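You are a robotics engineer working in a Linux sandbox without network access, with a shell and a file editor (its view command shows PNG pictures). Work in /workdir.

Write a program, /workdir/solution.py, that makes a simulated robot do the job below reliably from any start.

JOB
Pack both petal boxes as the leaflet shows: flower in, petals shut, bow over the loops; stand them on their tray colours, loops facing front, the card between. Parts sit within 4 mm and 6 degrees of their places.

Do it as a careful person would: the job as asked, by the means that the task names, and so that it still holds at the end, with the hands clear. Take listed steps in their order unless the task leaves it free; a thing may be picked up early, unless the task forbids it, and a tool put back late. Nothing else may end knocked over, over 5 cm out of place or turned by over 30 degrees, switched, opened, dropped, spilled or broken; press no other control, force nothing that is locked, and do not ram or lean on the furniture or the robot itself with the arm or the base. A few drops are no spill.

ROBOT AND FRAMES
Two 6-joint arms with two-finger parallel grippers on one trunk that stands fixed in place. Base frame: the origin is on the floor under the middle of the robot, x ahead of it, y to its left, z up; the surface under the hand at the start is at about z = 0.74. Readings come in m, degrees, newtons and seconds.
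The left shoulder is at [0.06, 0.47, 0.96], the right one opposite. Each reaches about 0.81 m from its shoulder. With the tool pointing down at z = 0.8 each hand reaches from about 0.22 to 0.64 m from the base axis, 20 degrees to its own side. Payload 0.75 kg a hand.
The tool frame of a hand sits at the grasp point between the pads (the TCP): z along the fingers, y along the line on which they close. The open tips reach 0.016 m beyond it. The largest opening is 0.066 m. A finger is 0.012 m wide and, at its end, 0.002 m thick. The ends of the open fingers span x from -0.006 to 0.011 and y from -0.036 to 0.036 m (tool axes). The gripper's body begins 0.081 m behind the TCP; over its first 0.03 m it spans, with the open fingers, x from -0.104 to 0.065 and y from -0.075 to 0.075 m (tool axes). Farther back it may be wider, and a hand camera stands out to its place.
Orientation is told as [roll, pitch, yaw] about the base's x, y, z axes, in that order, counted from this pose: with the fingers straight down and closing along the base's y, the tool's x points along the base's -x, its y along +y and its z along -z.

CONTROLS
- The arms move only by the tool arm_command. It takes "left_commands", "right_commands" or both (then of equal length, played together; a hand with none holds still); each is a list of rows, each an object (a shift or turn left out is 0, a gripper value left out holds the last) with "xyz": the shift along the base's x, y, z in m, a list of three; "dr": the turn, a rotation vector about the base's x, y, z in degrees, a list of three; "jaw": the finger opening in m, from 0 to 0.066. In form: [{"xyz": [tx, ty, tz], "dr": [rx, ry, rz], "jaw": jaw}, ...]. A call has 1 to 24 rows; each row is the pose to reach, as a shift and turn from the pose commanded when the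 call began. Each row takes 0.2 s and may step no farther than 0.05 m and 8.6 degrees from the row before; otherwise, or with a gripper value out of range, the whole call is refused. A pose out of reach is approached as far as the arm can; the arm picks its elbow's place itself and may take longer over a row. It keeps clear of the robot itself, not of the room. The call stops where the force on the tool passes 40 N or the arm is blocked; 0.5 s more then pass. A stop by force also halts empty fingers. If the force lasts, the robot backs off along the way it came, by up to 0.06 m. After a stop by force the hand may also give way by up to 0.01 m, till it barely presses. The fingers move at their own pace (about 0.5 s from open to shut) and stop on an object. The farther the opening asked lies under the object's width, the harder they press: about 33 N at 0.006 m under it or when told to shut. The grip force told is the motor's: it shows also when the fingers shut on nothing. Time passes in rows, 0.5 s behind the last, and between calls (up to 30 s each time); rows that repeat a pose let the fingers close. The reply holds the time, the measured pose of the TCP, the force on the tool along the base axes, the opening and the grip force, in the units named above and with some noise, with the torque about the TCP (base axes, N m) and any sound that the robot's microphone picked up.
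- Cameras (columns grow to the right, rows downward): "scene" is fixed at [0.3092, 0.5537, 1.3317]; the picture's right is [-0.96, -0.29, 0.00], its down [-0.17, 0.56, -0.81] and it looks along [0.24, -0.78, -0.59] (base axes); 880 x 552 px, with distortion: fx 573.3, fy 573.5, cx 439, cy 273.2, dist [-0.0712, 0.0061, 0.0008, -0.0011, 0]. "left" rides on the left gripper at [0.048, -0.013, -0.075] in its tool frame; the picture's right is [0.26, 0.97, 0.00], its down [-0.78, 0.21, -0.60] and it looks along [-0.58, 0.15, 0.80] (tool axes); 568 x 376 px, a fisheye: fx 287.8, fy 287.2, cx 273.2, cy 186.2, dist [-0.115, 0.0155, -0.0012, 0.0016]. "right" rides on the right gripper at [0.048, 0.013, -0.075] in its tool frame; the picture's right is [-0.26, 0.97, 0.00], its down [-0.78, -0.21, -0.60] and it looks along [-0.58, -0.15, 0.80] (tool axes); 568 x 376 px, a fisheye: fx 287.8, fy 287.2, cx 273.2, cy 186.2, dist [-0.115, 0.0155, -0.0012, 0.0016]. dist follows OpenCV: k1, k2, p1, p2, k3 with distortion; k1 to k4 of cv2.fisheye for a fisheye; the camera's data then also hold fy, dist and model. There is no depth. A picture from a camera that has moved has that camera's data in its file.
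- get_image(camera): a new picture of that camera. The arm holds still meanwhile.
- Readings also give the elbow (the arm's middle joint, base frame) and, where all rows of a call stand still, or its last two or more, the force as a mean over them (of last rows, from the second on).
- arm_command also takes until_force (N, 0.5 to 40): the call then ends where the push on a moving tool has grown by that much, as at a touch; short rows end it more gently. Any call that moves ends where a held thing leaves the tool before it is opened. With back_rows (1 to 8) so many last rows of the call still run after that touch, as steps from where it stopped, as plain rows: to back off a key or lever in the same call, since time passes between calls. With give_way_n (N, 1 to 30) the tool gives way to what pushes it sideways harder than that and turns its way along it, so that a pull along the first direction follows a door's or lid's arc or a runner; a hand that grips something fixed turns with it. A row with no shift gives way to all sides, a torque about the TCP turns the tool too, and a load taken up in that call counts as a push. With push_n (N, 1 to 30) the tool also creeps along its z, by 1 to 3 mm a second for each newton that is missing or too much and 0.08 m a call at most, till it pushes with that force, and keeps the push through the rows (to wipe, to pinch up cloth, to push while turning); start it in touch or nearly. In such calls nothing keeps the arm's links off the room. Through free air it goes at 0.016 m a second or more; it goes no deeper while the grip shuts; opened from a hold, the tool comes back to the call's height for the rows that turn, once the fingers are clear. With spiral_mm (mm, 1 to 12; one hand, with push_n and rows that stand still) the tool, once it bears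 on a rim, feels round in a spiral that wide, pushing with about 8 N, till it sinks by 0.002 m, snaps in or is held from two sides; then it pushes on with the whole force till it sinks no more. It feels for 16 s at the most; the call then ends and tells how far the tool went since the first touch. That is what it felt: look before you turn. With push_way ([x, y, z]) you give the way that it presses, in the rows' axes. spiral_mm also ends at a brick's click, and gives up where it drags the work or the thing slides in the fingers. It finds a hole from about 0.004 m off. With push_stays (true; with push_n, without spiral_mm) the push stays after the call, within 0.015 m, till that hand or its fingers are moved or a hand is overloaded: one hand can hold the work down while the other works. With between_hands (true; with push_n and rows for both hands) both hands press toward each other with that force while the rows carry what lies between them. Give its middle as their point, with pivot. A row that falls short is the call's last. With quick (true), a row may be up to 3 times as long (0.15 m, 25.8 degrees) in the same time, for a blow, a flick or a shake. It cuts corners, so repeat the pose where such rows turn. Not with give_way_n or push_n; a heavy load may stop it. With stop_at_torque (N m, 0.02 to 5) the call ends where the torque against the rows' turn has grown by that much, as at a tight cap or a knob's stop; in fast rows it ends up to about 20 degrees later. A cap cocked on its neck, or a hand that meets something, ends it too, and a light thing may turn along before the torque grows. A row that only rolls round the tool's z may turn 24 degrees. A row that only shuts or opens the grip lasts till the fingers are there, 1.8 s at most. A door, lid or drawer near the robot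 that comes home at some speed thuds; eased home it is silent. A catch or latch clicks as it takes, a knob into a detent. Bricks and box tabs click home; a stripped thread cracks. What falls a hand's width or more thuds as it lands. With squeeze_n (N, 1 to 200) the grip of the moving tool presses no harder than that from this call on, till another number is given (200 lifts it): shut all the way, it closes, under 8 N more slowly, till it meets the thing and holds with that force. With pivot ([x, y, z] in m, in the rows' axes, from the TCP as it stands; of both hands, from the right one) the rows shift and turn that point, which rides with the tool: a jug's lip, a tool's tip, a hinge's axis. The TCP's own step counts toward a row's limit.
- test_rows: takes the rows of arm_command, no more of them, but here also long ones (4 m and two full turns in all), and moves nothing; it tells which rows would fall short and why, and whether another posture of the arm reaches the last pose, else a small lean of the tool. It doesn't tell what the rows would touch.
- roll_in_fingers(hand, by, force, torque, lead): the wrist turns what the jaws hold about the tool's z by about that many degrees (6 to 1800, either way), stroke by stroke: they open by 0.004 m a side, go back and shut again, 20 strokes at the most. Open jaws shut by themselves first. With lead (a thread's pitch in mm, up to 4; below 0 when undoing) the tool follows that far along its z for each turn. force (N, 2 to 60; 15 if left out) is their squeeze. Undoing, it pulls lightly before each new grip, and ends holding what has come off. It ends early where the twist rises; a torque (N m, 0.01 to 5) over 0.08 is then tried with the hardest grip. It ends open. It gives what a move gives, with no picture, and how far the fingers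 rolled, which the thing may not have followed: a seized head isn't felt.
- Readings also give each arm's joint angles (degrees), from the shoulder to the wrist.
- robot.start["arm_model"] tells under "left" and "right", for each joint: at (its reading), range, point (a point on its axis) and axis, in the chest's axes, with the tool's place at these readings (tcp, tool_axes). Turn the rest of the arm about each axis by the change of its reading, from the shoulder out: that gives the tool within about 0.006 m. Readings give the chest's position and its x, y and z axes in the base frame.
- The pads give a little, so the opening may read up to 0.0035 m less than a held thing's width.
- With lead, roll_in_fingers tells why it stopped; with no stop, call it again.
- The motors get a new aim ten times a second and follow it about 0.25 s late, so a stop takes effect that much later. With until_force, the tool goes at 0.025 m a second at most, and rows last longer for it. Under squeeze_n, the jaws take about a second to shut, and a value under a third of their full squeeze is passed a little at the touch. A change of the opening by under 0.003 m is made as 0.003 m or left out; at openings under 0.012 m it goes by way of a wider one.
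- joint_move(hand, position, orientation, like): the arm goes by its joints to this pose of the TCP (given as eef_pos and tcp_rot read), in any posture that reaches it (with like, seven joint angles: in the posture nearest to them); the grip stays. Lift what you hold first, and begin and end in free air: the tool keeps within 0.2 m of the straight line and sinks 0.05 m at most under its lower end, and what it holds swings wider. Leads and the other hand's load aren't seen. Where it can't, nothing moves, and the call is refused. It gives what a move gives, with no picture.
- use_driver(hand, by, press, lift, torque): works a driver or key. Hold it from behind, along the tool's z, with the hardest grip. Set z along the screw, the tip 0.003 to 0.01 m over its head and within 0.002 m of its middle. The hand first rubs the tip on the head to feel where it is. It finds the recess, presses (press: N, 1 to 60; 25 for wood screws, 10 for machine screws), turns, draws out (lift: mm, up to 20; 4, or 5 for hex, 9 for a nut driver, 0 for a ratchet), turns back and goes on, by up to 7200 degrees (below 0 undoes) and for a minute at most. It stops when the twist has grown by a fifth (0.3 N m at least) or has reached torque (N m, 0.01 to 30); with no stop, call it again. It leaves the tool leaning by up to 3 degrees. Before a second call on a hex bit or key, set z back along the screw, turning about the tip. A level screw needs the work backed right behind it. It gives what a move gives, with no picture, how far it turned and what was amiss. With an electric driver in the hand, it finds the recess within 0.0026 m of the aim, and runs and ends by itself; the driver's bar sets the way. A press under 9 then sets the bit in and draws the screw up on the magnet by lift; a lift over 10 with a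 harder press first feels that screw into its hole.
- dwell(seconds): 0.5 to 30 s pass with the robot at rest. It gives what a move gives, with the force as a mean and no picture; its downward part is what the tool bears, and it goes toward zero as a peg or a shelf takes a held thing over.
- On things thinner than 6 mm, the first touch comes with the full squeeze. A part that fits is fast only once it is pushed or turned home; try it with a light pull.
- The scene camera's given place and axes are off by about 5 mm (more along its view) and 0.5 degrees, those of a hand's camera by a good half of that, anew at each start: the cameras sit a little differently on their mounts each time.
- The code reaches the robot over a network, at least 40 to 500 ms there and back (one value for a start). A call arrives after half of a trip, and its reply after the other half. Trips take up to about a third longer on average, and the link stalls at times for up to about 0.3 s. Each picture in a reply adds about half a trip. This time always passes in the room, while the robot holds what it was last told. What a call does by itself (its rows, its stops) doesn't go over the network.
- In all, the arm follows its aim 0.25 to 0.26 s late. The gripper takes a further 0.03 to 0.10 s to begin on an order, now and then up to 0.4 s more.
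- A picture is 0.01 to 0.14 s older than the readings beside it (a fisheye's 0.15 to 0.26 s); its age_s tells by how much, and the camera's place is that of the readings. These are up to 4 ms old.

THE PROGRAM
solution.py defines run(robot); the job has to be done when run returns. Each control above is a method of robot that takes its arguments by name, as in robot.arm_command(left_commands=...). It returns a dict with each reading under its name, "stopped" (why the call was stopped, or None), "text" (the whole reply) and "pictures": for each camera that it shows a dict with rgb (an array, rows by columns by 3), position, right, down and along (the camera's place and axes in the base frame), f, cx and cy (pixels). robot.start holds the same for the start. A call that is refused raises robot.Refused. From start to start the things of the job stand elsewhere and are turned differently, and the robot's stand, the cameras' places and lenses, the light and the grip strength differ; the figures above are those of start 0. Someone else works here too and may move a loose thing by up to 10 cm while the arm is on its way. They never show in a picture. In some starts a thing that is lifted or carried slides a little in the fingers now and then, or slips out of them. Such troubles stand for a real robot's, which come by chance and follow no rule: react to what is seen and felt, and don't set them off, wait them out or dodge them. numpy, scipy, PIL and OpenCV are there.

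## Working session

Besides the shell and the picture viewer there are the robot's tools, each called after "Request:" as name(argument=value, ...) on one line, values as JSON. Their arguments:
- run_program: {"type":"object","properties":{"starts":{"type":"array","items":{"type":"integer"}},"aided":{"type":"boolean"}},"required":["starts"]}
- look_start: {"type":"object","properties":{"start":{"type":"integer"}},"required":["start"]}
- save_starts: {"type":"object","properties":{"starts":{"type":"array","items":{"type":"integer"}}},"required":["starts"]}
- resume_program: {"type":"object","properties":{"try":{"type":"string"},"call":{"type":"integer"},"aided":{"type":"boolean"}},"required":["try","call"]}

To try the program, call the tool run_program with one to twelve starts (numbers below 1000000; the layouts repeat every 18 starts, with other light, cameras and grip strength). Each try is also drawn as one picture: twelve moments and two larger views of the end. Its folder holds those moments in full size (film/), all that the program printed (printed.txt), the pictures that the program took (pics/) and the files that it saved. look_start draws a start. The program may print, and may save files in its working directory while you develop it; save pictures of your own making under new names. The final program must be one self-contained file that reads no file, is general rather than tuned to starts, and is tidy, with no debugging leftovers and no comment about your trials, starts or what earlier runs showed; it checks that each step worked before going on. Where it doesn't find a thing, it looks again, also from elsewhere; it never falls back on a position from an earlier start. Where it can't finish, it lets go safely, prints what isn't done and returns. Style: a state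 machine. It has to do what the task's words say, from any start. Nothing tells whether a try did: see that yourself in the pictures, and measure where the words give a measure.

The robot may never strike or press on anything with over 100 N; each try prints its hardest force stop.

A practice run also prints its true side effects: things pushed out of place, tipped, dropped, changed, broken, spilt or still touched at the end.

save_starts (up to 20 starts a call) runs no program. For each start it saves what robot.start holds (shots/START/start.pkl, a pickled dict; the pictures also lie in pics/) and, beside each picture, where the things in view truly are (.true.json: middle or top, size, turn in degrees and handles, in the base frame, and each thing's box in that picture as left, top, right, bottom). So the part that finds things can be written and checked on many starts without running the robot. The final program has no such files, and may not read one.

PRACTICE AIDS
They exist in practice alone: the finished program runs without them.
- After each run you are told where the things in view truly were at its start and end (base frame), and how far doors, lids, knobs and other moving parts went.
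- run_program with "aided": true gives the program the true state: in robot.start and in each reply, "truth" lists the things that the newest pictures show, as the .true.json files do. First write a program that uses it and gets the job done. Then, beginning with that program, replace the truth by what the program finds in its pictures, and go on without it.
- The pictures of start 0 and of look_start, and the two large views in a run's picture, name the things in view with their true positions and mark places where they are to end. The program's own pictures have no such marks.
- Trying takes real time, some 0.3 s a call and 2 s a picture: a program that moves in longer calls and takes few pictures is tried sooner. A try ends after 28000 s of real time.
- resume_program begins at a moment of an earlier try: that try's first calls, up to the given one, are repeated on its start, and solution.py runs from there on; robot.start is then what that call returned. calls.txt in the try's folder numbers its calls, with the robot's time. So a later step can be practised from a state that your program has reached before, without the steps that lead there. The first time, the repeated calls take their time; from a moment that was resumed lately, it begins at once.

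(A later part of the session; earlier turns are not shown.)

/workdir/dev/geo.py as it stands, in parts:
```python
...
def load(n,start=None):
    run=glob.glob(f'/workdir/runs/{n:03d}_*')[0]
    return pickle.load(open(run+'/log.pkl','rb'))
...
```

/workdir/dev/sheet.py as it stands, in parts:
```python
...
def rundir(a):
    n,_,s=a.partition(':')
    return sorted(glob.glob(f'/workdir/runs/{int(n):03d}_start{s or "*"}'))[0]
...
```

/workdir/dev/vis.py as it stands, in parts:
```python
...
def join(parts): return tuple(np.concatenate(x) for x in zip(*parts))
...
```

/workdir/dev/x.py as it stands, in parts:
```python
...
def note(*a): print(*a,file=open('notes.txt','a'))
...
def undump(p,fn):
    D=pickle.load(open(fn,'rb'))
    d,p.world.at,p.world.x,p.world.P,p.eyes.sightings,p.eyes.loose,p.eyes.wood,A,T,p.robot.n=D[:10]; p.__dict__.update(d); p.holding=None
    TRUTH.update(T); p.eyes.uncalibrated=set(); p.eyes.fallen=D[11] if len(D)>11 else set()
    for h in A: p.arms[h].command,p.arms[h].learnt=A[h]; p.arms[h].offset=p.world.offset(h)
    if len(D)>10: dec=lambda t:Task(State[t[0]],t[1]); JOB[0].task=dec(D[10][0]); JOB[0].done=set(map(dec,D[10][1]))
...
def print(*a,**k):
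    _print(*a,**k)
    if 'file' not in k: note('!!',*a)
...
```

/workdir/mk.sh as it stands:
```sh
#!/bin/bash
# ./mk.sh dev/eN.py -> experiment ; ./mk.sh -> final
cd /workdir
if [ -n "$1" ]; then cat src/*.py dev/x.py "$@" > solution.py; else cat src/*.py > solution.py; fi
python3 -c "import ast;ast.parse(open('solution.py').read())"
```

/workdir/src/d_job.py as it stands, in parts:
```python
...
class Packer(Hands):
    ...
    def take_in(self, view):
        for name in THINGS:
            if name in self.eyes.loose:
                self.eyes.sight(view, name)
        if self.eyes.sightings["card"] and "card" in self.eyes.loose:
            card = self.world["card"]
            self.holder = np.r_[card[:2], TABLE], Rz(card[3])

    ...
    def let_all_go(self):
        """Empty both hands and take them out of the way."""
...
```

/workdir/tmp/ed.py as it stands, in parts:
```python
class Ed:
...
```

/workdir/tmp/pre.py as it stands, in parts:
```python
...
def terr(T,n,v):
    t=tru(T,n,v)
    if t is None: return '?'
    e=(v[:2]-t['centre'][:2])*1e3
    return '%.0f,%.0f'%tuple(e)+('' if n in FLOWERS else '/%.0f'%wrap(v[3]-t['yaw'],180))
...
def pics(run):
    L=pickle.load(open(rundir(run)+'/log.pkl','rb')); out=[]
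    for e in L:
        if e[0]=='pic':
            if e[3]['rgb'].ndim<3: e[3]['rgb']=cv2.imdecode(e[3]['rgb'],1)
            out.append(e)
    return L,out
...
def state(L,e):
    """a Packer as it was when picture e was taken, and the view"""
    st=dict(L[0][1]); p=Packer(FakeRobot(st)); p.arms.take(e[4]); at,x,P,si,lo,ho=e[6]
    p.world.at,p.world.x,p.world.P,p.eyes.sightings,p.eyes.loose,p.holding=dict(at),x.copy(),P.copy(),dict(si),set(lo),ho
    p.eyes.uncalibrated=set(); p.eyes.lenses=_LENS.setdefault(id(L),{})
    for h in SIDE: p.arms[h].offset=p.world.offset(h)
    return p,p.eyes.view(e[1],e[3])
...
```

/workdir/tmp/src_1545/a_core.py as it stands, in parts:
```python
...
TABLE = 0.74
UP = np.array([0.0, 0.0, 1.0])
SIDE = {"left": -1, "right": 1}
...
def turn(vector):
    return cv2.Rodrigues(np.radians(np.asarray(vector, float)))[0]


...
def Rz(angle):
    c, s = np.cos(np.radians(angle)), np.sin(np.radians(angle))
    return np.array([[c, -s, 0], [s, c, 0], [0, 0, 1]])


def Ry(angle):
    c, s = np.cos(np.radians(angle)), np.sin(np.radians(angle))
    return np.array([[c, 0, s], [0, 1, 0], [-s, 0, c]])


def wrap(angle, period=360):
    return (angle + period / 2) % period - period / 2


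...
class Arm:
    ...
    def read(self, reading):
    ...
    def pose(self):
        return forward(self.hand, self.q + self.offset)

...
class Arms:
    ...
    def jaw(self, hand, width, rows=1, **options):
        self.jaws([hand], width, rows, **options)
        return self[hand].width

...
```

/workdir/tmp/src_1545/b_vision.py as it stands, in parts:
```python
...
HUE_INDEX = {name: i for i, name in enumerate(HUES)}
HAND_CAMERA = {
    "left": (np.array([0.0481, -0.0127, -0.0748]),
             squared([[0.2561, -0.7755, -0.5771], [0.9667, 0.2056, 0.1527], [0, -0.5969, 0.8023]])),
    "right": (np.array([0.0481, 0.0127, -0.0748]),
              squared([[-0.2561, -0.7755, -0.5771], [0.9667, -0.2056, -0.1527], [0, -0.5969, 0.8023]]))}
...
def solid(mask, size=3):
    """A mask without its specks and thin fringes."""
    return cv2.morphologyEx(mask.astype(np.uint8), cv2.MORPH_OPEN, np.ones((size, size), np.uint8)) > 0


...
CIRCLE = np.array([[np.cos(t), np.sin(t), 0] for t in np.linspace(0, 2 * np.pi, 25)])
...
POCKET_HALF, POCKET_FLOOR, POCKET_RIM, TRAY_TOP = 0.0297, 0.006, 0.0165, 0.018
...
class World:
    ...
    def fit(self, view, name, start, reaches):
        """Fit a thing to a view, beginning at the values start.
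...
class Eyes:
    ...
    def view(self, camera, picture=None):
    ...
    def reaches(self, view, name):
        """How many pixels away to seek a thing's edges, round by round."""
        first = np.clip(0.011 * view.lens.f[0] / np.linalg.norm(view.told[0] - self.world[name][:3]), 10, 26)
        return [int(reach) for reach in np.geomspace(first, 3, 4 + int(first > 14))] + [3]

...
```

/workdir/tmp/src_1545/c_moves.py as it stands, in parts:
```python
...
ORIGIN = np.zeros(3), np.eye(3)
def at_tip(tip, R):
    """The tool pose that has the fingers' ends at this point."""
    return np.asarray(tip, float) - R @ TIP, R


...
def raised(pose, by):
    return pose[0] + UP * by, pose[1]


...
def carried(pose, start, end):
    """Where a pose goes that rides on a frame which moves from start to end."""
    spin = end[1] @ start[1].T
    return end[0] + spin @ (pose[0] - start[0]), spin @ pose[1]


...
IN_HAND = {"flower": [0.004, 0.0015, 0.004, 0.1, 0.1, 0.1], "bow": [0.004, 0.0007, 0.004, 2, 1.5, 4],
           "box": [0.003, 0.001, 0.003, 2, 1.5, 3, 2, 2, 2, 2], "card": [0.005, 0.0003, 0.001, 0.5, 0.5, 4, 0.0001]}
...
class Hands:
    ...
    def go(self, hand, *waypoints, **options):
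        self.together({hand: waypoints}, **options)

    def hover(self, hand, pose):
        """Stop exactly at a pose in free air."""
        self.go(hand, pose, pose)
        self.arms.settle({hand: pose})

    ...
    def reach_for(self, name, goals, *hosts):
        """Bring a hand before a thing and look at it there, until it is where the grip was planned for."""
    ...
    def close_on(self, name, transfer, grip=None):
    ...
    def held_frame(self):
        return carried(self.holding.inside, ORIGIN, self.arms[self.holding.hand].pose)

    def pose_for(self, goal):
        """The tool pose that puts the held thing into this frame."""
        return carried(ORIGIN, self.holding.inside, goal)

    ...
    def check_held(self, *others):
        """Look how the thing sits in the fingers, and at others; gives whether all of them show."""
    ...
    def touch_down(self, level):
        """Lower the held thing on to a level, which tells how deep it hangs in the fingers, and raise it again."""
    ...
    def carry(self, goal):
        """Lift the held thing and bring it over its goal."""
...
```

```bash
cd /workdir && cat > tmp/ms.py <<'EOF'
exec(open('/workdir/tmp/pre.py').read())
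d=rundir('77:207'); M=pickle.load(open(d+'/miss.pkl','rb')); L=pickle.load(open(d+'/log.pkl','rb'))
n0=[e[4] for e in L if e[0]=='move' and e[1]['stopped'] and 'as much' in e[1]['stopped']][0]
e=[e for e in L if e[0]=='move' and e[4]==n0][0]; print(n0,{k:v for k,v in e[1].items() if k not in('truth',) and 'joint' not in k and 'chest' not in k})
for h in SIDE:
    print(h,[(m[0],np.round(m[4]*1e3).astype(int).tolist()) for m in M if m[1]==h and m[2] and n0-12<m[0]<n0+60][:16])
EOF
python3 tmp/ms.py; grep -h 'stopped' runs/0[5-7]*/notes.txt | grep '^  call' | sed 's/call [0-9]* //; s/row [0-9]*/row N/' | cut -c1-200 | sort | uniq -c
```

```text
252 {'stopped': "stopped in row 13 (left hand): the force on the tool changed by as much as was asked; the commanded pose now lies on the row's line, as far along as the tool got", 'time_s': 418.7, 'left_eef_pos': [0.341, 0.092, 0.8178], 'left_tcp_rot': [1.4, 2.9, 92.8], 'left_wrist_force': [3.0, -3.9, 2.9], 'left_moment': [0.07, 0.18, -0.06], 'left_gripper_width': 0.0599, 'left_finger_force': 0.0, 'left_elbow': [0.1909, 0.3019, 1.1791], 'right_eef_pos': [0.3325, -0.1046, 0.8003], 'right_tcp_rot': [-0.3, -3.5, -90.2], 'right_wrist_force': [-1.7, -2.4, -0.7], 'right_moment': [0.11, -0.09, 0.01], 'right_gripper_width': 0.0599, 'right_finger_force': 0.0, 'right_elbow': [0.1891, -0.2913, 1.172], 'stopped in row 13 (left hand)': "the force on the tool changed by as much as was asked; the commanded pose now lies on the row's line, as far along as the tool got"}
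left [(249, [1, -2, 3]), (259, [-7, -3, -2]), (265, [0, -1, 3]), (269, [0, -2, 5]), (270, [1, -2, 5]), (271, [0, -2, 4]), (272, [2, 0, 2]), (273, [0, -1, 1]), (274, [-3, 3, -5]), (275, [1, 1, 0]), (287, [2, -3, 4]), (289, [-3, 1, -2]), (292, [-5, 0, -1]), (293, [-5, 3, -1]), (295, [-1, -1, 3]), (296, [0, -1, 0])]
right [(243, [0, 1, 1]), (246, [0, 0, 0]), (260, [4, 5, 13]), (262, [5, 6, 13]), (269, [5, 4, 10]), (270, [2, 3, 6]), (271, [3, 1, 4]), (272, [2, 2, 3]), (273, [1, 1, 2]), (274, [1, 1, 1]), (287, [5, 6, 13]), (288, [1, 6, 8])]
      1   stopped None {'heard': 'thud'}
      1   stopped None {'left hand out of reach, approached as far as the arm can': 'row N (row 2: the arm is stretched; short by 0.005 m and 0.0 degrees)'}
      1   stopped stopped in row N (left hand): the force on the tool changed by as much as was asked; the commanded pose now lies on the row's line, as far along as the tool got {'stopped in row 10 (left han
      3   stopped stopped in row N (left hand): the force on the tool changed by as much as was asked; the commanded pose now lies on the row's line, as far along as the tool got {'stopped in row 11 (left han
      1   stopped stopped in row N (left hand): the force on the tool changed by as much as was asked; the commanded pose now lies on the row's line, as far along as the tool got {'stopped in row 13 (left han
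      1   stopped stopped in row N (left hand): the held thing left the tool; the commanded pose is now the measured one {'stopped in row 3 (left hand)': 'the held thing left the tool; the commanded pose is n
      1   stopped stopped in row N (left hand): the held thing left the tool; the commanded pose is now the measured one {'stopped in row 5 (left hand)': 'the held thing left the tool; the commanded pose is n
      2   stopped stopped in row N (left hand): the held thing left the tool; the commanded pose is now the measured one {'stopped in row 8 (left hand)': 'the held thing left the tool; the commanded pose is n
      1   stopped stopped in row N (left hand): the held thing left the tool; the commanded pose is now the measured one {'stopped in row 9 (left hand)': 'the held thing left the tool; the commanded pose is n
      1   stopped stopped in row N (right hand): the force on the tool passed its limit at 40 N (the readings are from after the stop); the commanded pose is now the measured one {'stops so far': '1, the hard
      1   stopped stopped in row N (right hand): the held thing left the tool; the commanded pose is now the measured one {'stopped in row 4 (right hand)': 'the held thing left the tool; the commanded pose is
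      1   stopped stopped in row N (right hand): the held thing left the tool; the commanded pose is now the measured one {'stopped in row 5 (right hand)': 'the held thing left the tool; the commanded pose is
      1   stopped stopped in row N (right hand): the held thing left the tool; the commanded pose is now the measured one {'stopped in row 6 (right hand)': 'the held thing left the tool; the commanded pose is
      1   stopped stopped in row N (right hand): the held thing left the tool; the commanded pose is now the measured one {'stopped in row 8 (right hand)': 'the held thing left the tool; the commanded pose is
```

```bash
cd /workdir && cat > tmp/fix4.py <<'EOF'
exec(open('/workdir/tmp/ed.py').read())
e=Ed('b_vision.py')
e('''        self.dark = solid((self.light''','''        self.white = (self.rgb > 240).all(-1)
        self.dark = solid((self.light''')
e('''        return np.isin(self.kind, [HUE_INDEX[name] for name in names])
''','''        return np.isin(self.kind, [HUE_INDEX[name] for name in names]) | self.white & bool(PALE & set(names))
''')
e('''IN_FRONT = {''','''PALE = {"pink", "grey"}                 # the colours that overexposure turns white
IN_FRONT = {''')
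e=Ed('d_job.py')
e('''        self.take_in(self.eyes.view("scene", start["scene"]))
        for hand in SIDE:
            self.arms.jump''','''        self.take_in(self.eyes.view("scene", start["scene"]))
        self.home()

    def home(self):
        """Go to the rest poses by the joints; only then is it known where the arms are commanded to be."""
        for hand in SIDE:
            self.arms.jump''')
e=Ed('e_run.py')
e('''        self.packer.let_all_go()

    def left''','''        self.packer.let_all_go()
        self.packer.home()

    def left''')
EOF
python3 tmp/fix4.py
cat > dev/t3.py <<'EOF'
def st(p,h):
    k=TRUTH['greeting card']; t=TRUTH['wooden favour tray']
    return '%s/%d/%d'%(','.join('%d'%v for v in np.round((np.array(k['centre'])-[*t['centre'][:2],0.765])*1e3)),wrap(k['yaw']-t['yaw'],180),k['tilt'])
def work_in(p,hand,pose,floor,log):
    radius,height=0,p.arms[hand].pose[0][2]
    while height>floor+0.0015 and radius<0.0035:
        ring=CIRCLE[::3]*radius if radius else CIRCLE[:1]*0
        p.go(hand,*[(np.r_[pose[0][:2],height-0.003]+c,pose[1]) for c in ring],free=False)
        before,height=height,p.arms[hand].pose[0][2]
        log.append(('r%d:'%(radius*1e3) if radius else '')+st(p,hand))
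        radius=0 if before-height>0.001 else radius+0.001
def main(p):
    undump(p,'/workdir/runs/077_start200/s384.pkl'); self=p
    def goal(turned=0):
        tray, yaw = self.world["tray"], self.world["card"][3]
        return tray[:3] + UP * POCKET_FLOOR, Rz(yaw + wrap(tray[3] - yaw, 180) + turned)
    transfer = self.reach_for("card", [(0, goal())]); hand = transfer.hand
    self.close_on("card", transfer); self.carry(transfer.goal)
    q, R = raised(self.pose_for(transfer.goal), 0.035)
    for sq,dx,dy,da in TRIALS:
        self.arms.jaw(hand,0,squeeze_n=10)
        self.go(hand, (q - R[:, 1] * HAND_CAMERA[hand][0][1], R))
        self.touch_down(TABLE + TRAY_TOP); a=st(p,hand)
        ok=self.check_held("tray")
        self.arms.jaw(hand,0,squeeze_n=sq)
        g=goal(da); g=(g[0]+[dx*1e-3,dy*1e-3,0],g[1])
        place=self.pose_for(g); above = raised(place, 0.016)
        self.go(hand, raised(above, 0.007)); self.hover(hand, above); log=[st(p,hand)]
        work_in(p,hand,above,place[0][2],log)
        note('T',sq,dx,dy,da,ok,a,'|',*log,'held z %.1f'%(self.held_frame()[0][2]*1e3-740),TRUTH['wooden favour tray']['centre'][:2])
        self.go(hand, raised(above, 0.007), step=0.01, free=False)
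TRIALS=[(sq,*o) for sq in (10,30) for o in ((0,0,0),(0,2,0),(0,-2,0),(2,0,0),(-2,0,0),(0,0,2),(0,3.5,0))]
EOF
./mk.sh dev/t3.py; cat > tmp/v198b.py <<'EOF'
exec(open('/workdir/tmp/pre.py').read())
L,P=pics('77:198')
for e in P:
    if e[1]=='right' and 'look' in e[2]:
        p,v=state(L,e); f=p.world.fit(v,'pink box',p.world['pink box'],p.eyes.reaches(v,'pink box')); print(e[2],f.fitting,f.in_sight,terr(e[5],'pink box',f.x[p.world.at['pink box']]))
EOF
python3 tmp/v198b.py
```

```text
c47 look 0.957983193277311 0.725609756097561 -5,-2/-0
c60 look 0.9827586206896551 0.7204968944099379 -5,-3/-1
c74 look 0.9831932773109243 0.7300613496932515 -4,-3/-1
c87 look 0.9663865546218487 0.7345679012345679 -4,-3/-1
c101 look 1.0 0.7080745341614907 -4,-3/-1
c112 look 0.9834710743801653 0.7423312883435583 -5,-3/-0
```

Request:
resume_program(try="077_start200", call=384, aided=true)

```text
start 200: the program ran to its end; ended at 1017 s after 347 calls; force stops 0; side effects: favour card is still touched; picture: runs/078_start200/film.png
truly, at the start (base frame, m): wooden favour tray middle [0.494, -0.03, 0.749], turned -90.0 degrees; green favour box middle [0.343, 0.115, 0.74], turned 18.0 degrees; yellow wax rose middle [0.437, 0.32, 0.755], turned 142.0 degrees; ribbon bow middle [0.369, 0.027, 0.746], turned -159.0 degrees; pink favour box middle [0.303, -0.093, 0.74], turned 171.0 degrees; purple wax peony middle [0.377, -0.043, 0.75], turned 18.0 degrees; ribbon bow middle [0.287, -0.26, 0.746], turned -86.0 degrees; greeting card middle [0.477, -0.262, 0.773], turned -110.0 degrees; pink box front loop petal middle [0.36, -0.102, 0.757], turned to 72.1 degrees (shut 0.0, open 70.0); pink box left petal middle [0.296, -0.143, 0.752], turned to 72.2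 degrees (shut 0.0, open 70.0); green box front loop petal middle [0.288, 0.097, 0.757], turned to 72.1 degrees (shut 0.0, open 70.0); green box back loop petal middle [0.397, 0.132, 0.757], turned to 72.1 degrees (shut 0.0, open 70.0); green box left petal middle [0.327, 0.163, 0.752], turned to 72.2 degrees (shut 0.0, open 70.0); green box right petal middle [0.358, 0.067, 0.752], turned to 72.2 degrees (shut 0.0, open 70.0); card holder middle [0.477, -0.262, 0.75], turned -110.0 degrees; pink box back loop petal middle [0.247, -0.085, 0.757], turned to 72.1 degrees (shut 0.0, open 70.0)
truly, at the end (base frame, m): wooden favour tray middle [0.337, -0.002, 0.749], turned -89.0 degrees; green favour box middle [0.336, 0.088, 0.746], turned -179.0 degrees; yellow wax rose middle [0.335, 0.088, 0.762], turned 56.0 degrees; ribbon bow middle [0.337, 0.088, 0.81], turned 1.0 degrees; pink favour box middle [0.338, -0.092, 0.746], turned 1.0 degrees; purple wax peony middle [0.338, -0.092, 0.757], turned 75.0 degrees; ribbon bow middle [0.339, -0.092, 0.81], turned 1.0 degrees; greeting card middle [0.336, 0.001, 0.794], turned -90.0 degrees; green box left petal middle [0.336, 0.056, 0.772], turned to 15.4 degrees (shut 0.0, open 70.0); pink box left petal middle [0.338, -0.061, 0.772], turned to 15.2 degrees (shut 0.0, open 70.0); green box back loop petal middle [0.314, 0.087, 0.779], turned to -0.0 degrees (shut 0.0, open 70.0); green box front loop petal middle [0.357, 0.088, 0.779], turned to -0.0 degrees (shut 0.0, open 70.0); pink box front loop petal middle [0.317, -0.093, 0.779], turned to -0.0 degrees (shut 0.0, open 70.0); pink box back loop petal middle [0.359, -0.092, 0.779], turned to -0.0 degrees (shut 0.0, open 70.0); green box right petal middle [0.335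, 0.118, 0.772], turned to 14.8 degrees (shut 0.0, open 70.0); pink box right petal middle [0.339, -0.123, 0.772], turned to 15.0 degrees (shut 0.0, open 70.0)
truly, parts that move: pink box front loop petal turns from 0 (shut) to 70 (open) degrees: 72.1 at the start, -0 to 72.1 on the way, -0 at the end; pink box left petal turns from 0 (shut) to 70 (open) degrees: 72.2 at the start, -0 to 84 on the way, 15.2 at the end; green box front loop petal turns from 0 (shut) to 70 (open) degrees: 72.1 at the start, -0 to 72.1 on the way, -0 at the end; green box back loop petal turns from 0 (shut) to 70 (open) degrees: 72.1 at the start, -0 to 72.1 on the way, -0 at the end; green box left petal turns from 0 (shut) to 70 (open) degrees: 72.2 at the start, -0 to 84 on the way, 15.4 at the end; green box right petal turns from 0 (shut) to 70 (open) degrees: 72.2 at the start, -0 to 72.6 on the way, 14.8 at the end; pink box back loop petal turns from 0 (shut) to 70 (open) degrees: 72.1 at the start, -0 to 72.1 on the way, -0 at the end; pink box right petal turns from 0 (shut) to 70 (open) degrees: 72.2 at the start, -0 to 72.9 on the way, 15 at the end
```

```bash
cd /workdir && grep -E '^T|Traceback|Error' runs/078_start200/notes.txt | cut -c1-330; grep ' card: fit' runs/078_start200/notes.txt | cut -c1-120 | sed -n 2,16p
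```

```text
T 10 0 0 0 True 15,-1,43/0/1 | 1,-1,21/-1/3 -1,-1,17/0/3 1,0,15/-1/2 1,0,15/0/2 r1:0,0,12/0/3 0,1,10/0/3 0,0,8/-1/3 1,0,7/0/2 r1:1,1,6/-1/0 held z 6.9 [0.335, -0.001]
T 10 0 2 0 True 15,-1,43/0/0 | -1,1,22/-1/2 0,0,20/-1/2 1,1,18/-1/2 -1,0,15/-1/2 0,1,13/0/2 0,1,10/-1/2 -1,1,8/-1/2 0,1,7/-1/2 0,2,7/0/1 held z 7.0 [0.336, 0.0]
T 10 0 -2 0 True 16,0,42/-1/1 | 0,-3,22/-1/3 -1,-3,20/0/3 0,-3,17/-1/3 0,-3,16/-1/3 r1:0,-3,16/-1/4 r2:0,-4,14/-1/7 0,-3,13/-1/8 r1:0,-3,13/-1/9 0,-3,12/-1/10 r1:0,-3,12/-1/11 r2:1,-4,12/0/11 r3:1,-4,12/0/11 held z 10.7 [0.336, 0.0]
T 10 2 0 0 True 14,-1,43/0/8 | 3,-1,28/-1/7 3,-1,25/-1/7 1,-1,21/-1/7 1,0,18/0/7 1,-1,15/-1/7 1,1,13/-1/7 1,1,13/0/7 r1:1,1,13/-1/7 held z 7.2 [0.336, 0.0]
T 10 -2 0 0 True 14,-2,45/0/6 | -2,-1,26/0/3 -1,-1,24/0/3 -1,-2,21/0/3 -2,0,19/0/3 -2,-1,18/0/3 -1,-1,18/0/3 r1:-1,-1,16/0/3 -1,-1,15/0/4 r1:-1,-1,15/0/4 r2:-1,0,14/0/4 r3:1,2,12/0/4 0,1,11/0/5 held z 6.6 [0.334, -0.002]
T 10 0 0 2 False 16,1,45/0/8 | 1,3,27/2/2 1,2,24/2/3 1,2,20/2/2 1,2,17/2/3 0,2,13/2/3 0,1,11/1/3 held z 6.9 [0.336, -0.001]
T 10 0 3.5 0 True 14,0,45/0/7 | 0,2,25/-1/2 -1,1,21/-1/1 -1,1,17/-1/2 0,2,17/0/1 r1:0,0,12/0/1 0,0,9/0/1 held z 5.9 [0.336, 0.0]
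T 30 0 0 0 True 13,-3,42/0/5 | 0,-2,23/-1/1 -1,-3,18/-1/0 0,0,15/-1/1 -1,-1,11/-1/1 0,-1,8/-1/1 held z 5.9 [0.336, 0.0]
T 30 0 2 0 True 14,-2,44/0/0 | 0,4,22/0/1 1,4,19/0/1 1,4,18/0/1 1,4,17/0/1 r1:1,5,17/0/1 r2:1,5,17/-1/2 r3:2,5,17/-1/2 held z 17.2 [0.336, -0.001]
T 30 0 -2 0 True 15,0,45/-1/0 | 1,-1,22/-1/2 0,-3,18/-1/3 0,-2,15/-1/5 -1,0,13/0/8 -1,-2,12/0/10 -1,-1,12/0/10 r1:0,-2,12/0/10 r2:0,-3,12/0/11 r3:1,-2,12/0/11 held z 10.9 [0.336, -0.001]
T 30 2 0 0 True 14,-4,47/-1/7 | 1,0,26/-1/6 2,0,23/-1/6 2,-1,20/0/6 1,1,18/0/6 1,0,16/0/6 2,2,13/0/6 1,1,12/0/6 held z 7.4 [0.337, -0.001]
T 30 -2 0 0 True 16,-1,46/-1/4 | -3,1,24/-1/2 -3,1,22/0/2 -1,2,20/-1/2 -2,1,18/-1/2 -1,1,17/-1/2 r1:0,0,16/-1/2 1,1,13/-1/2 -1,0,11/0/2 -1,0,9/0/2 held z 6.6 [0.336, -0.003]
T 30 0 0 2 False 15,1,46/0/2 | 0,3,22/1/1 0,2,18/2/0 1,3,17/1/0 r1:1,2,17/1/0 r2:0,0,13/1/0 0,0,10/1/1 0,-1,6/1/1 held z 5.5 [0.337, -0.002]
T 30 0 3.5 0 True 12,-1,45/0/1 | -2,3,22/-1/2 0,5,19/-1/1 0,5,18/0/1 r1:1,6,18/0/1 r2:1,6,18/0/1 r3:2,5,17/-1/1 held z 17.7 [0.337, -0.002]
  c404 r card: fit 100 sight 60 sur 1 [-12.8  -0.1 -50.    0.1   0.5   8.   -0. ] true [350  -1 808] yaw -89.0 tilt 1.0 
  c427 r card: fit 100 sight 61 sur 1 [-12.8  -0.1 -50.3   0.1   0.5   8.1  -0. ] true [351   0 808] yaw -89.0 tilt 0.0 
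  c449 r card: fit 100 sight 61 sur 1 [-12.6  -0.1 -49.9   0.3   0.4   7.9  -0. ] true [353  -1 808] yaw -90.0 tilt 1.0 
  c476 r card: fit 88 sight 63 sur 3 [-17.6  -0.2 -53.    0.2   0.1  11.7   0. ] true [350  -1 808] yaw -89.0 tilt 8.0 
  c501 r card: fit 97 sight 64 sur 2 [-17.9  -0.2 -51.3   0.1   0.3  14.3   0. ] true [350  -1 810] yaw -90.0 tilt 6.0 
  c532 r card: fit 97 sight 65 sur 3 [-18.9  -0.2 -51.2   0.1   0.5  16.   -0. ] true [350  -2 811] yaw -89.0 tilt 8.0 
  c555 r card: fit 100 sight 62 sur 4 [-17.6  -0.2 -50.2   0.1   0.7  15.9  -0. ] true [351  -1 811] yaw -89.0 tilt 7.0 
  c576 r card: fit 98 sight 61 sur 2 [-17.8  -0.2 -49.9   0.1   0.6  15.7  -0. ] true [349  -1 808] yaw -89.0 tilt 5.0 
  c599 r card: fit 95 sight 61 sur 3 [-15.6  -0.1 -47.9  -0.1   0.5  11.1  -0. ] true [350  -2 811] yaw -89.0 tilt 1.0 
  c624 r card: fit 100 sight 60 sur 2 [-12.9  -0.1 -47.8   0.2   0.5   8.1  -0. ] true [351  -1 810] yaw -89.0 tilt 0.0 
  c649 r card: fit 89 sight 62 sur 3 [-16.6  -0.2 -50.7   0.1   0.1  10.9   0. ] true [350  -4 813] yaw -90.0 tilt 7.0 
  c674 r card: fit 100 sight 62 sur 3 [-16.3  -0.2 -48.8   0.1   0.6  13.2  -0. ] true [352  -3 813] yaw -90.0 tilt 4.0 
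  c698 r card: fit 95 sight 62 sur 2 [-16.4  -0.1 -47.1   0.    0.5  12.9  -0. ] true [351  -3 812] yaw -89.0 tilt 2.0 
  c719 r card: fit 98 sight 60 sur 3 [-14.   -0.1 -46.6   0.1   0.6   9.3  -0. ] true [349  -4 811] yaw -89.0 tilt 1.0 
```

```bash
cd /workdir && cat > dev/t4.py <<'EOF'
IN_HAND["card"]=[0.006, 0.0003, 0.0007, 0.5, 0.5, 0.8, 0.0001]
def st(p,h):
    k=TRUTH['greeting card']; t=TRUTH['wooden favour tray']
    return '%s/%d/%d'%(','.join('%d'%v for v in np.round((np.array(k['centre'])-[*t['centre'][:2],0.765])*1e3)),wrap(k['yaw']-t['yaw'],180),k['tilt'])
def regrip(self,where):
    hand=self.holding.hand
    R=self.pose_for(where)[1]; normal=where[1][:,1]*np.sign(where[1][:,1]@R[:,1])
    R=turn(np.degrees(np.cross(R[:,1],normal)))@R
    pose=at_tip(where[0]+UP*0.044+R[:,2]*0.009/-R[2,2],R)
    self.go(hand,raised(pose,0.012)); self.go(hand,pose,pose,step=0.004,free=False)
    self.arms.jaw(hand,0.012); self.arms.jaw(hand,0)
    self.holding=self.holding._replace(inside=carried(where,self.arms[hand].pose,ORIGIN))
    self.go(hand,raised(pose,0.006),raised(pose,0.022),free=False)
def zpath(self,g,log):
    hand=self.holding.hand; floor,axes=g
    s=np.sign(self.pose_for(g)[1][:,2]@axes[:,0]+1e-9)
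    def at(u,z,a): return self.pose_for((floor+axes@[u*s,0,z],axes@Ry(a*s*SGN)))
    self.go(hand,at(0.004,0.027,7)); self.hover(hand,at(0.004,0.02,7)); log.append(st(self,hand))
    for w in ((0.004,0.010,7),(-0.003,0.010,7),(-0.003,0.005,7),(0,0.001,0),(0,-0.001,0)):
        self.go(hand,at(*w),at(*w),step=0.002,free=False); log.append(st(self,hand))
SGN=-1
def work_in(p,hand,pose,floor,log):
    radius,height=0,p.arms[hand].pose[0][2]
    while height>floor+0.0015 and radius<0.0025:
        ring=CIRCLE[::3]*radius if radius else CIRCLE[:1]*0
        p.go(hand,*[(np.r_[pose[0][:2],height-0.003]+c,pose[1]) for c in ring],free=False)
        before,height=height,p.arms[hand].pose[0][2]
        log.append(('r%d:'%(radius*1e3) if radius else '')+st(p,hand))
        radius=0 if before-height>0.001 else radius+0.001
def main(p):
    undump(p,'/workdir/runs/077_start200/s384.pkl'); self=p
    def goal(turned=0):
        tray, yaw = self.world["tray"], self.world["card"][3]
        return tray[:3] + UP * POCKET_FLOOR, Rz(yaw + wrap(tray[3] - yaw, 180) + turned)
    transfer = self.reach_for("card", [(0, goal())]); hand = transfer.hand
    self.close_on("card", transfer); self.carry(transfer.goal)
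    for mode,dx,dy,da in TRIALS:
        g=goal(); R=self.pose_for(g)[1]
        regrip(self,(g[0]+UP*(TRAY_TOP-POCKET_FLOOR)-R[:,1]*[1,1,0]*HAND_CAMERA[hand][0][1],g[1])); a=st(p,hand)
        ok=self.check_held("tray")
        g=goal(da); g=(g[0]+[dx*1e-3,dy*1e-3,0],g[1]); log=[]
        place=self.pose_for(g); above = raised(place, 0.016)
        if mode=='Z': zpath(self,g,log)
        else:
            self.go(hand, raised(above, 0.007)); self.hover(hand, above); log=[st(p,hand)]
            work_in(p,hand,above,place[0][2],log)
        note('T',mode,dx,dy,da,ok,a,'|',*log,'held z %.1f'%(self.held_frame()[0][2]*1e3-740),TRUTH['wooden favour tray']['centre'][:2])
        self.go(hand, raised(above, 0.012), step=0.01, free=False)
TRIALS=[(m,*o) for m in 'SZ' for o in ((0,0,0),(0,0,0),(0,-2,0),(0,2,0),(0,-3.5,0),(0,3.5,0),(1.5,0,0),(-1.5,0,1.5))]
EOF
./mk.sh dev/t4.py
```

```text
(no output)
```

Request:
resume_program(try="077_start200", call=384, aided=true)

```text
start 200: the program ran to its end; ended at 997 s after 296 calls; force stops 0; side effects: favour card is still touched; picture: runs/079_start200/film.png
truly, at the start (base frame, m): wooden favour tray middle [0.494, -0.03, 0.749], turned -90.0 degrees; green favour box middle [0.343, 0.115, 0.74], turned 18.0 degrees; yellow wax rose middle [0.437, 0.32, 0.755], turned 142.0 degrees; ribbon bow middle [0.369, 0.027, 0.746], turned -159.0 degrees; pink favour box middle [0.303, -0.093, 0.74], turned 171.0 degrees; purple wax peony middle [0.377, -0.043, 0.75], turned 18.0 degrees; ribbon bow middle [0.287, -0.26, 0.746], turned -86.0 degrees; greeting card middle [0.477, -0.262, 0.773], turned -110.0 degrees; pink box front loop petal middle [0.36, -0.102, 0.757], turned to 72.1 degrees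 (shut 0.0, open 70.0); pink box left petal middle [0.296, -0.143, 0.752], turned to 72.2 degrees (shut 0.0, open 70.0); green box front loop petal middle [0.288, 0.097, 0.757], turned to 72.1 degrees (shut 0.0, open 70.0); green box back loop petal middle [0.397, 0.132, 0.757], turned to 72.1 degrees (shut 0.0, open 70.0); green box left petal middle [0.327, 0.163, 0.752], turned to 72.2 degrees (shut 0.0, open 70.0); green box right petal middle [0.358, 0.067, 0.752], turned to 72.2 degrees (shut 0.0, open 70.0); card holder middle [0.477, -0.262, 0.75], turned -110.0 degrees; pink box back loop petal middle [0.247, -0.085, 0.757], turned to 72.1 degrees (shut 0.0, open 70.0)
truly, at the end (base frame, m): wooden favour tray middle [0.337, -0.004, 0.749], turned -90.0 degrees; green favour box middle [0.337, 0.086, 0.746], turned -180.0 degrees; yellow wax rose middle [0.336, 0.087, 0.762], turned 55.0 degrees; ribbon bow middle [0.338, 0.086, 0.81], turned 0.0 degrees; pink favour box middle [0.338, -0.094, 0.746], turned 0.0 degrees; purple wax peony middle [0.338, -0.093, 0.757], turned 75.0 degrees; ribbon bow middle [0.339, -0.094, 0.81], turned 0.0 degrees; greeting card middle [0.335, -0.003, 0.799], turned -88.0 degrees; green box left petal middle [0.337, 0.055, 0.772], turned to 15.5 degrees (shut 0.0, open 70.0); pink box left petal middle [0.337, -0.063, 0.772], turned to 15.4 degrees (shut 0.0, open 70.0); green box back loop petal middle [0.315, 0.086, 0.779], turned to -0.0 degrees (shut 0.0, open 70.0); green box front loop petal middle [0.358, 0.087, 0.779], turned to -0.0 degrees (shut 0.0, open 70.0); pink box front loop petal middle [0.316, -0.094, 0.779], turned to -0.0 degrees (shut 0.0, open 70.0); pink box back loop petal middle [0.359, -0.094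, 0.779], turned to -0.0 degrees (shut 0.0, open 70.0); green box right petal middle [0.336, 0.117, 0.772], turned to 14.7 degrees (shut 0.0, open 70.0); pink box right petal middle [0.338, -0.125, 0.772], turned to 14.8 degrees (shut 0.0, open 70.0)
truly, parts that move: pink box front loop petal turns from 0 (shut) to 70 (open) degrees: 72.1 at the start, -0 to 72.1 on the way, -0 at the end; pink box left petal turns from 0 (shut) to 70 (open) degrees: 72.2 at the start, 4.2 to 72.2 on the way, 15.4 at the end; green box front loop petal turns from 0 (shut) to 70 (open) degrees: 72.1 at the start, -0 to 72.1 on the way, -0 at the end; green box back loop petal turns from 0 (shut) to 70 (open) degrees: 72.1 at the start, -0 to 72.1 on the way, -0 at the end; green box left petal turns from 0 (shut) to 70 (open) degrees: 72.2 at the start, 4.8 to 72.2 on the way, 15.5 at the end; green box right petal turns from 0 (shut) to 70 (open) degrees: 72.2 at the start, 5.1 to 72.2 on the way, 14.7 at the end; pink box back loop petal turns from 0 (shut) to 70 (open) degrees: 72.1 at the start, -0 to 72.1 on the way, -0 at the end; pink box right petal turns from 0 (shut) to 70 (open) degrees: 5.6 at the start, 5.6 to 15.3 on the way, 14.8 at the end
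```

```bash
cd /workdir && grep -E '^T|Traceback|Error|Trouble' runs/079_start200/notes.txt | cut -c1-260; grep ' card: fit' runs/079_start200/notes.txt | cut -c1-120 | sed -n 2,18p
```

```text
T S 0 0 0 True 13,0,44/0/0 | 0,0,21/-1/0 -1,0,19/-1/0 -1,-1,16/-1/0 0,-1,13/-1/0 0,1,12/-1/0 0,0,9/-1/0 0,0,7/-1/0 0,0,6/-1/0 held z 6.7 [0.335, 0.0]
T S 0 0 0 True 13,-1,43/0/0 | 0,0,22/-1/0 1,0,19/-1/0 0,-1,16/-1/0 1,-1,13/0/0 1,-1,10/-1/0 1,1,8/0/0 1,1,7/0/0 held z 7.4 [0.335, 0.0]
T S 0 -2 0 True 14,2,44/0/1 | 0,-2,22/-1/0 1,-1,19/-1/0 1,-1,17/-1/1 0,-1,15/0/0 0,-1,13/0/0 0,-1,9/0/0 0,1,7/-1/0 held z 7.0 [0.335, -0.002]
T S 0 2 0 True 15,1,42/0/0 | 0,2,21/0/0 -1,1,17/0/0 0,2,16/0/1 r1:0,1,13/-1/1 -1,1,11/-1/0 -1,0,7/0/0 -1,1,6/-1/0 held z 6.7 [0.336, -0.001]
T S 0 -3.5 0 True 14,1,44/0/0 | 0,-3,23/-1/0 0,-4,18/-1/0 0,-4,17/-1/2 0,-2,16/-1/3 r1:0,-4,16/-1/4 r2:1,-4,15/-1/5 1,-4,15/-1/5 r1:0,-4,14/-1/7 r2:1,-4,13/0/8 held z 12.9 [0.335, -0.001]
T S 0 3.5 0 True 14,-2,48/1/1 | 0,2,22/0/1 -1,2,18/0/0 0,2,17/1/0 0,2,17/1/0 r1:-1,0,14/0/0 -1,-1,10/0/0 -1,1,7/0/1 held z 6.5 [0.336, 0.0]
T S 1.5 0 0 True 13,-4,46/0/1 | 1,-2,22/0/1 -1,-3,18/0/0 0,-1,16/0/1 -1,-1,14/0/1 0,-1,12/0/1 -1,0,8/0/1 held z 6.8 [0.336, -0.002]
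T S -1.5 0 1.5 False 14,0,46/1/0 | -1,2,22/2/1 -1,3,20/2/1 -1,2,17/2/1 -1,1,16/2/1 r1:0,1,12/2/1 0,0,8/0/1 0,1,6/1/0 held z 5.8 [0.335, -0.002]
T Z 0 0 0 True 14,-1,46/-1/1 | -1,0,25/-1/7 0,1,16/-1/7 -1,-3,17/0/7 -1,-3,11/0/7 1,1,7/0/0 1,0,6/0/0 held z 5.7 [0.335, -0.003]
T Z 0 0 0 True 13,1,44/0/0 | 0,1,25/-1/7 0,0,15/-1/6 -1,-4,18/0/7 -1,-3,11/0/7 1,1,7/0/1 0,1,6/0/0 held z 5.9 [0.336, -0.003]
T Z 0 -2 0 True 13,1,45/1/0 | -1,-2,25/0/7 0,-2,16/0/6 0,-4,19/0/7 -1,-3,11/0/7 0,1,7/0/0 0,1,6/0/0 held z 5.9 [0.336, -0.007]
T Z 0 2 0 False 14,4,44/0/0 | -1,6,27/0/6 -1,5,15/0/6 -1,0,17/0/6 0,1,14/1/7 0,1,13/0/9 0,0,12/0/10 held z 10.8 [0.339, 0.001]
T Z 0 -3.5 0 False 10,1,41/0/0 | -3,-7,24/0/6 -3,-5,19/0/2 -2,-12,19/1/2 -2,-11,18/0/1 -1,-6,12/0/11 0,-6,12/0/11 held z 11.6 [0.338, 0.001]
T Z 0 3.5 0 False 12,-6,40/0/0 | -3,1,25/0/7 -1,2,17/0/7 -2,-3,16/1/7 -1,-3,11/0/7 0,1,6/0/1 1,1,6/0/1 held z 6.4 [0.337, 0.0]
T Z 1.5 0 0 True 11,-2,44/1/0 | 1,-1,25/0/7 1,1,16/0/7 0,-4,18/0/7 0,-3,10/0/7 1,1,6/0/0 1,1,6/0/0 held z 6.2 [0.337, -0.003]
T Z -1.5 0 1.5 True 13,1,44/1/0 | -2,1,26/2/6 -1,1,16/2/7 -2,-4,18/2/7 0,-3,11/1/7 0,1,6/2/1 0,1,6/1/1 held z 5.9 [0.337, -0.004]
  c400 r card: fit 90 sight 56 sur 1 [-10.9  -0.1 -48.1   0.    0.4   9.5  -0. ] true [348   0 809] yaw -89.0 tilt 0.0 
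  c419 r card: fit 92 sight 58 sur 1 [-11.2  -0.1 -49.1   0.1   0.4   9.3  -0. ] true [349   0 809] yaw -89.0 tilt 0.0 
  c437 r card: fit 97 sight 59 sur 1 [-10.8  -0.1 -49.4   0.1   0.4   8.9  -0. ] true [350   1 809] yaw -89.0 tilt 1.0 
  c454 r card: fit 100 sight 55 sur 1 [-10.4  -0.1 -50.3   0.    0.4   9.5  -0. ] true [351   0 808] yaw -89.0 tilt 0.0 
  c472 r card: fit 97 sight 58 sur 1 [-11.4  -0.1 -49.2   0.2   0.4   9.4  -0. ] true [349   0 809] yaw -89.0 tilt 0.0 
  c494 r card: fit 100 sight 58 sur 2 [-12.2  -0.1 -46.5   0.    0.5   8.9  -0. ] true [350  -3 813] yaw -89.0 tilt 1.0 
  c513 r card: fit 100 sight 59 sur 3 [-11.9  -0.1 -47.2   0.    0.6   8.3  -0. ] true [349  -3 812] yaw -90.0 tilt 1.0 
  c529 r card: fit 100 sight 59 sur 2 [-12.   -0.1 -47.1  -0.    0.5   7.8  -0. ] true [349  -3 811] yaw -89.0 tilt 0.0 
  c545 r card: fit 100 sight 60 sur 2 [-11.8  -0.1 -48.8  -0.    0.5   7.4  -0. ] true [350  -2 811] yaw -90.0 tilt 1.0 
  c565 r card: fit 100 sight 58 sur 2 [ -9.5  -0.1 -46.6   0.1   0.5   6.8  -0. ] true [348  -2 809] yaw -89.0 tilt 1.0 
  c580 r card: fit 98 sight 58 sur 2 [ -9.2  -0.1 -47.9   0.1   0.5   6.3  -0. ] true [349  -2 811] yaw -89.0 tilt 1.0 
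  c600 r card: fit 98 sight 58 sur 2 [ -8.3  -0.1 -48.2   0.1   0.6   5.5  -0. ] true [350  -2 810] yaw -90.0 tilt 0.0 
  c618 r card: fit 100 sight 53 sur 3 [ -4.2  -0.1 -49.6  -0.1   0.6   5.2  -0. ] true [348   2 807] yaw -90.0 tilt 0.0 
  c637 r card: fit 100 sight 56 sur 2 [ -9.6  -0.1 -50.9  -0.    0.5   4.9  -0. ] true [350  -4 807] yaw -90.0 tilt 0.0 
  c653 r card: fit 100 sight 56 sur 2 [ -8.   -0.1 -46.7   0.    0.5   4.4  -0. ] true [348  -2 810] yaw -89.0 tilt 0.0 
  c671 r card: fit 100 sight 58 sur 1 [ -7.1  -0.1 -48.4   0.1   0.5   4.1  -0. ] true [351  -1 810] yaw -89.0 tilt 0.0 
```

```bash
cd /workdir && cat mk.sh && ls dev src && wc -l src/*.py && cat dev/t4.py
```

```text
#!/bin/bash
# ./mk.sh dev/eN.py -> experiment ; ./mk.sh -> final
cd /workdir
if [ -n "$1" ]; then cat src/*.py dev/x.py "$@" > solution.py; else cat src/*.py > solution.py; fi
python3 -c "import ast;ast.parse(open('solution.py').read())"
dev:
all.py
e1.py
e15.py
e16.py
e17.py
e19.py
e2.py
e20.py
e21.py
e22.py
e23.py
e24.py
e25.py
e26.py
e27.py
e28.py
e29.py
e3.py
e30.py
e31.py
e32.py
e34.py
e35.py
e36.py
e37.py
e38.py
e39.py
e4.py
e40.py
e41.py
e42.py
e43.py
e44.py
e45.py
e48.py
e5.py
e50.py
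e51.py
e52.py
e53.py
e54.py
e55.py
e6.py
e7.py
e8.py
e9.py
fitbox.py
geo.py
k.py
kin.py
lib.py
rb.py
sheet.py
sum.sh
t1.py
t2.py
t3.py
t4.py
vis.py
w.py
x.py

src:
a_core.py
b_vision.py
c_moves.py
d_job.py
e_run.py
   310 src/a_core.py
   757 src/b_vision.py
   397 src/c_moves.py
   774 src/d_job.py
    96 src/e_run.py
  2334 total
IN_HAND["card"]=[0.006, 0.0003, 0.0007, 0.5, 0.5, 0.8, 0.0001]
def st(p,h):
    k=TRUTH['greeting card']; t=TRUTH['wooden favour tray']
    return '%s/%d/%d'%(','.join('%d'%v for v in np.round((np.array(k['centre'])-[*t['centre'][:2],0.765])*1e3)),wrap(k['yaw']-t['yaw'],180),k['tilt'])
def regrip(self,where):
    hand=self.holding.hand
    R=self.pose_for(where)[1]; normal=where[1][:,1]*np.sign(where[1][:,1]@R[:,1])
    R=turn(np.degrees(np.cross(R[:,1],normal)))@R
    pose=at_tip(where[0]+UP*0.044+R[:,2]*0.009/-R[2,2],R)
    self.go(hand,raised(pose,0.012)); self.go(hand,pose,pose,step=0.004,free=False)
    self.arms.jaw(hand,0.012); self.arms.jaw(hand,0)
    self.holding=self.holding._replace(inside=carried(where,self.arms[hand].pose,ORIGIN))
    self.go(hand,raised(pose,0.006),raised(pose,0.022),free=False)
def zpath(self,g,log):
    hand=self.holding.hand; floor,axes=g
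    s=np.sign(self.pose_for(g)[1][:,2]@axes[:,0]+1e-9)
    def at(u,z,a): return self.pose_for((floor+axes@[u*s,0,z],axes@Ry(a*s*SGN)))
    self.go(hand,at(0.004,0.027,7)); self.hover(hand,at(0.004,0.02,7)); log.append(st(self,hand))
    for w in ((0.004,0.010,7),(-0.003,0.010,7),(-0.003,0.005,7),(0,0.001,0),(0,-0.001,0)):
        self.go(hand,at(*w),at(*w),step=0.002,free=False); log.append(st(self,hand))
SGN=-1
def work_in(p,hand,pose,floor,log):
    radius,height=0,p.arms[hand].pose[0][2]
    while height>floor+0.0015 and radius<0.0025:
        ring=CIRCLE[::3]*radius if radius else CIRCLE[:1]*0
        p.go(hand,*[(np.r_[pose[0][:2],height-0.003]+c,pose[1]) for c in ring],free=False)
        before,height=height,p.arms[hand].pose[0][2]
        log.append(('r%d:'%(radius*1e3) if radius else '')+st(p,hand))
        radius=0 if before-height>0.001 else radius+0.001
def main(p):
    undump(p,'/workdir/runs/077_start200/s384.pkl'); self=p
    def goal(turned=0):
        tray, yaw = self.world["tray"], self.world["card"][3]
        return tray[:3] + UP * POCKET_FLOOR, Rz(yaw + wrap(tray[3] - yaw, 180) + turned)
    transfer = self.reach_for("card", [(0, goal())]); hand = transfer.hand
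    self.close_on("card", transfer); self.carry(transfer.goal)
    for mode,dx,dy,da in TRIALS:
        g=goal(); R=self.pose_for(g)[1]
        regrip(self,(g[0]+UP*(TRAY_TOP-POCKET_FLOOR)-R[:,1]*[1,1,0]*HAND_CAMERA[hand][0][1],g[1])); a=st(p,hand)
        ok=self.check_held("tray")
        g=goal(da); g=(g[0]+[dx*1e-3,dy*1e-3,0],g[1]); log=[]
        place=self.pose_for(g); above = raised(place, 0.016)
        if mode=='Z': zpath(self,g,log)
        else:
            self.go(hand, raised(above, 0.007)); self.hover(hand, above); log=[st(p,hand)]
            work_in(p,hand,above,place[0][2],log)
        note('T',mode,dx,dy,da,ok,a,'|',*log,'held z %.1f'%(self.held_frame()[0][2]*1e3-740),TRUTH['wooden favour tray']['centre'][:2])
        self.go(hand, raised(above, 0.012), step=0.01, free=False)
TRIALS=[(m,*o) for m in 'SZ' for o in ((0,0,0),(0,0,0),(0,-2,0),(0,2,0),(0,-3.5,0),(0,3.5,0),(1.5,0,0),(-1.5,0,1.5))]
```

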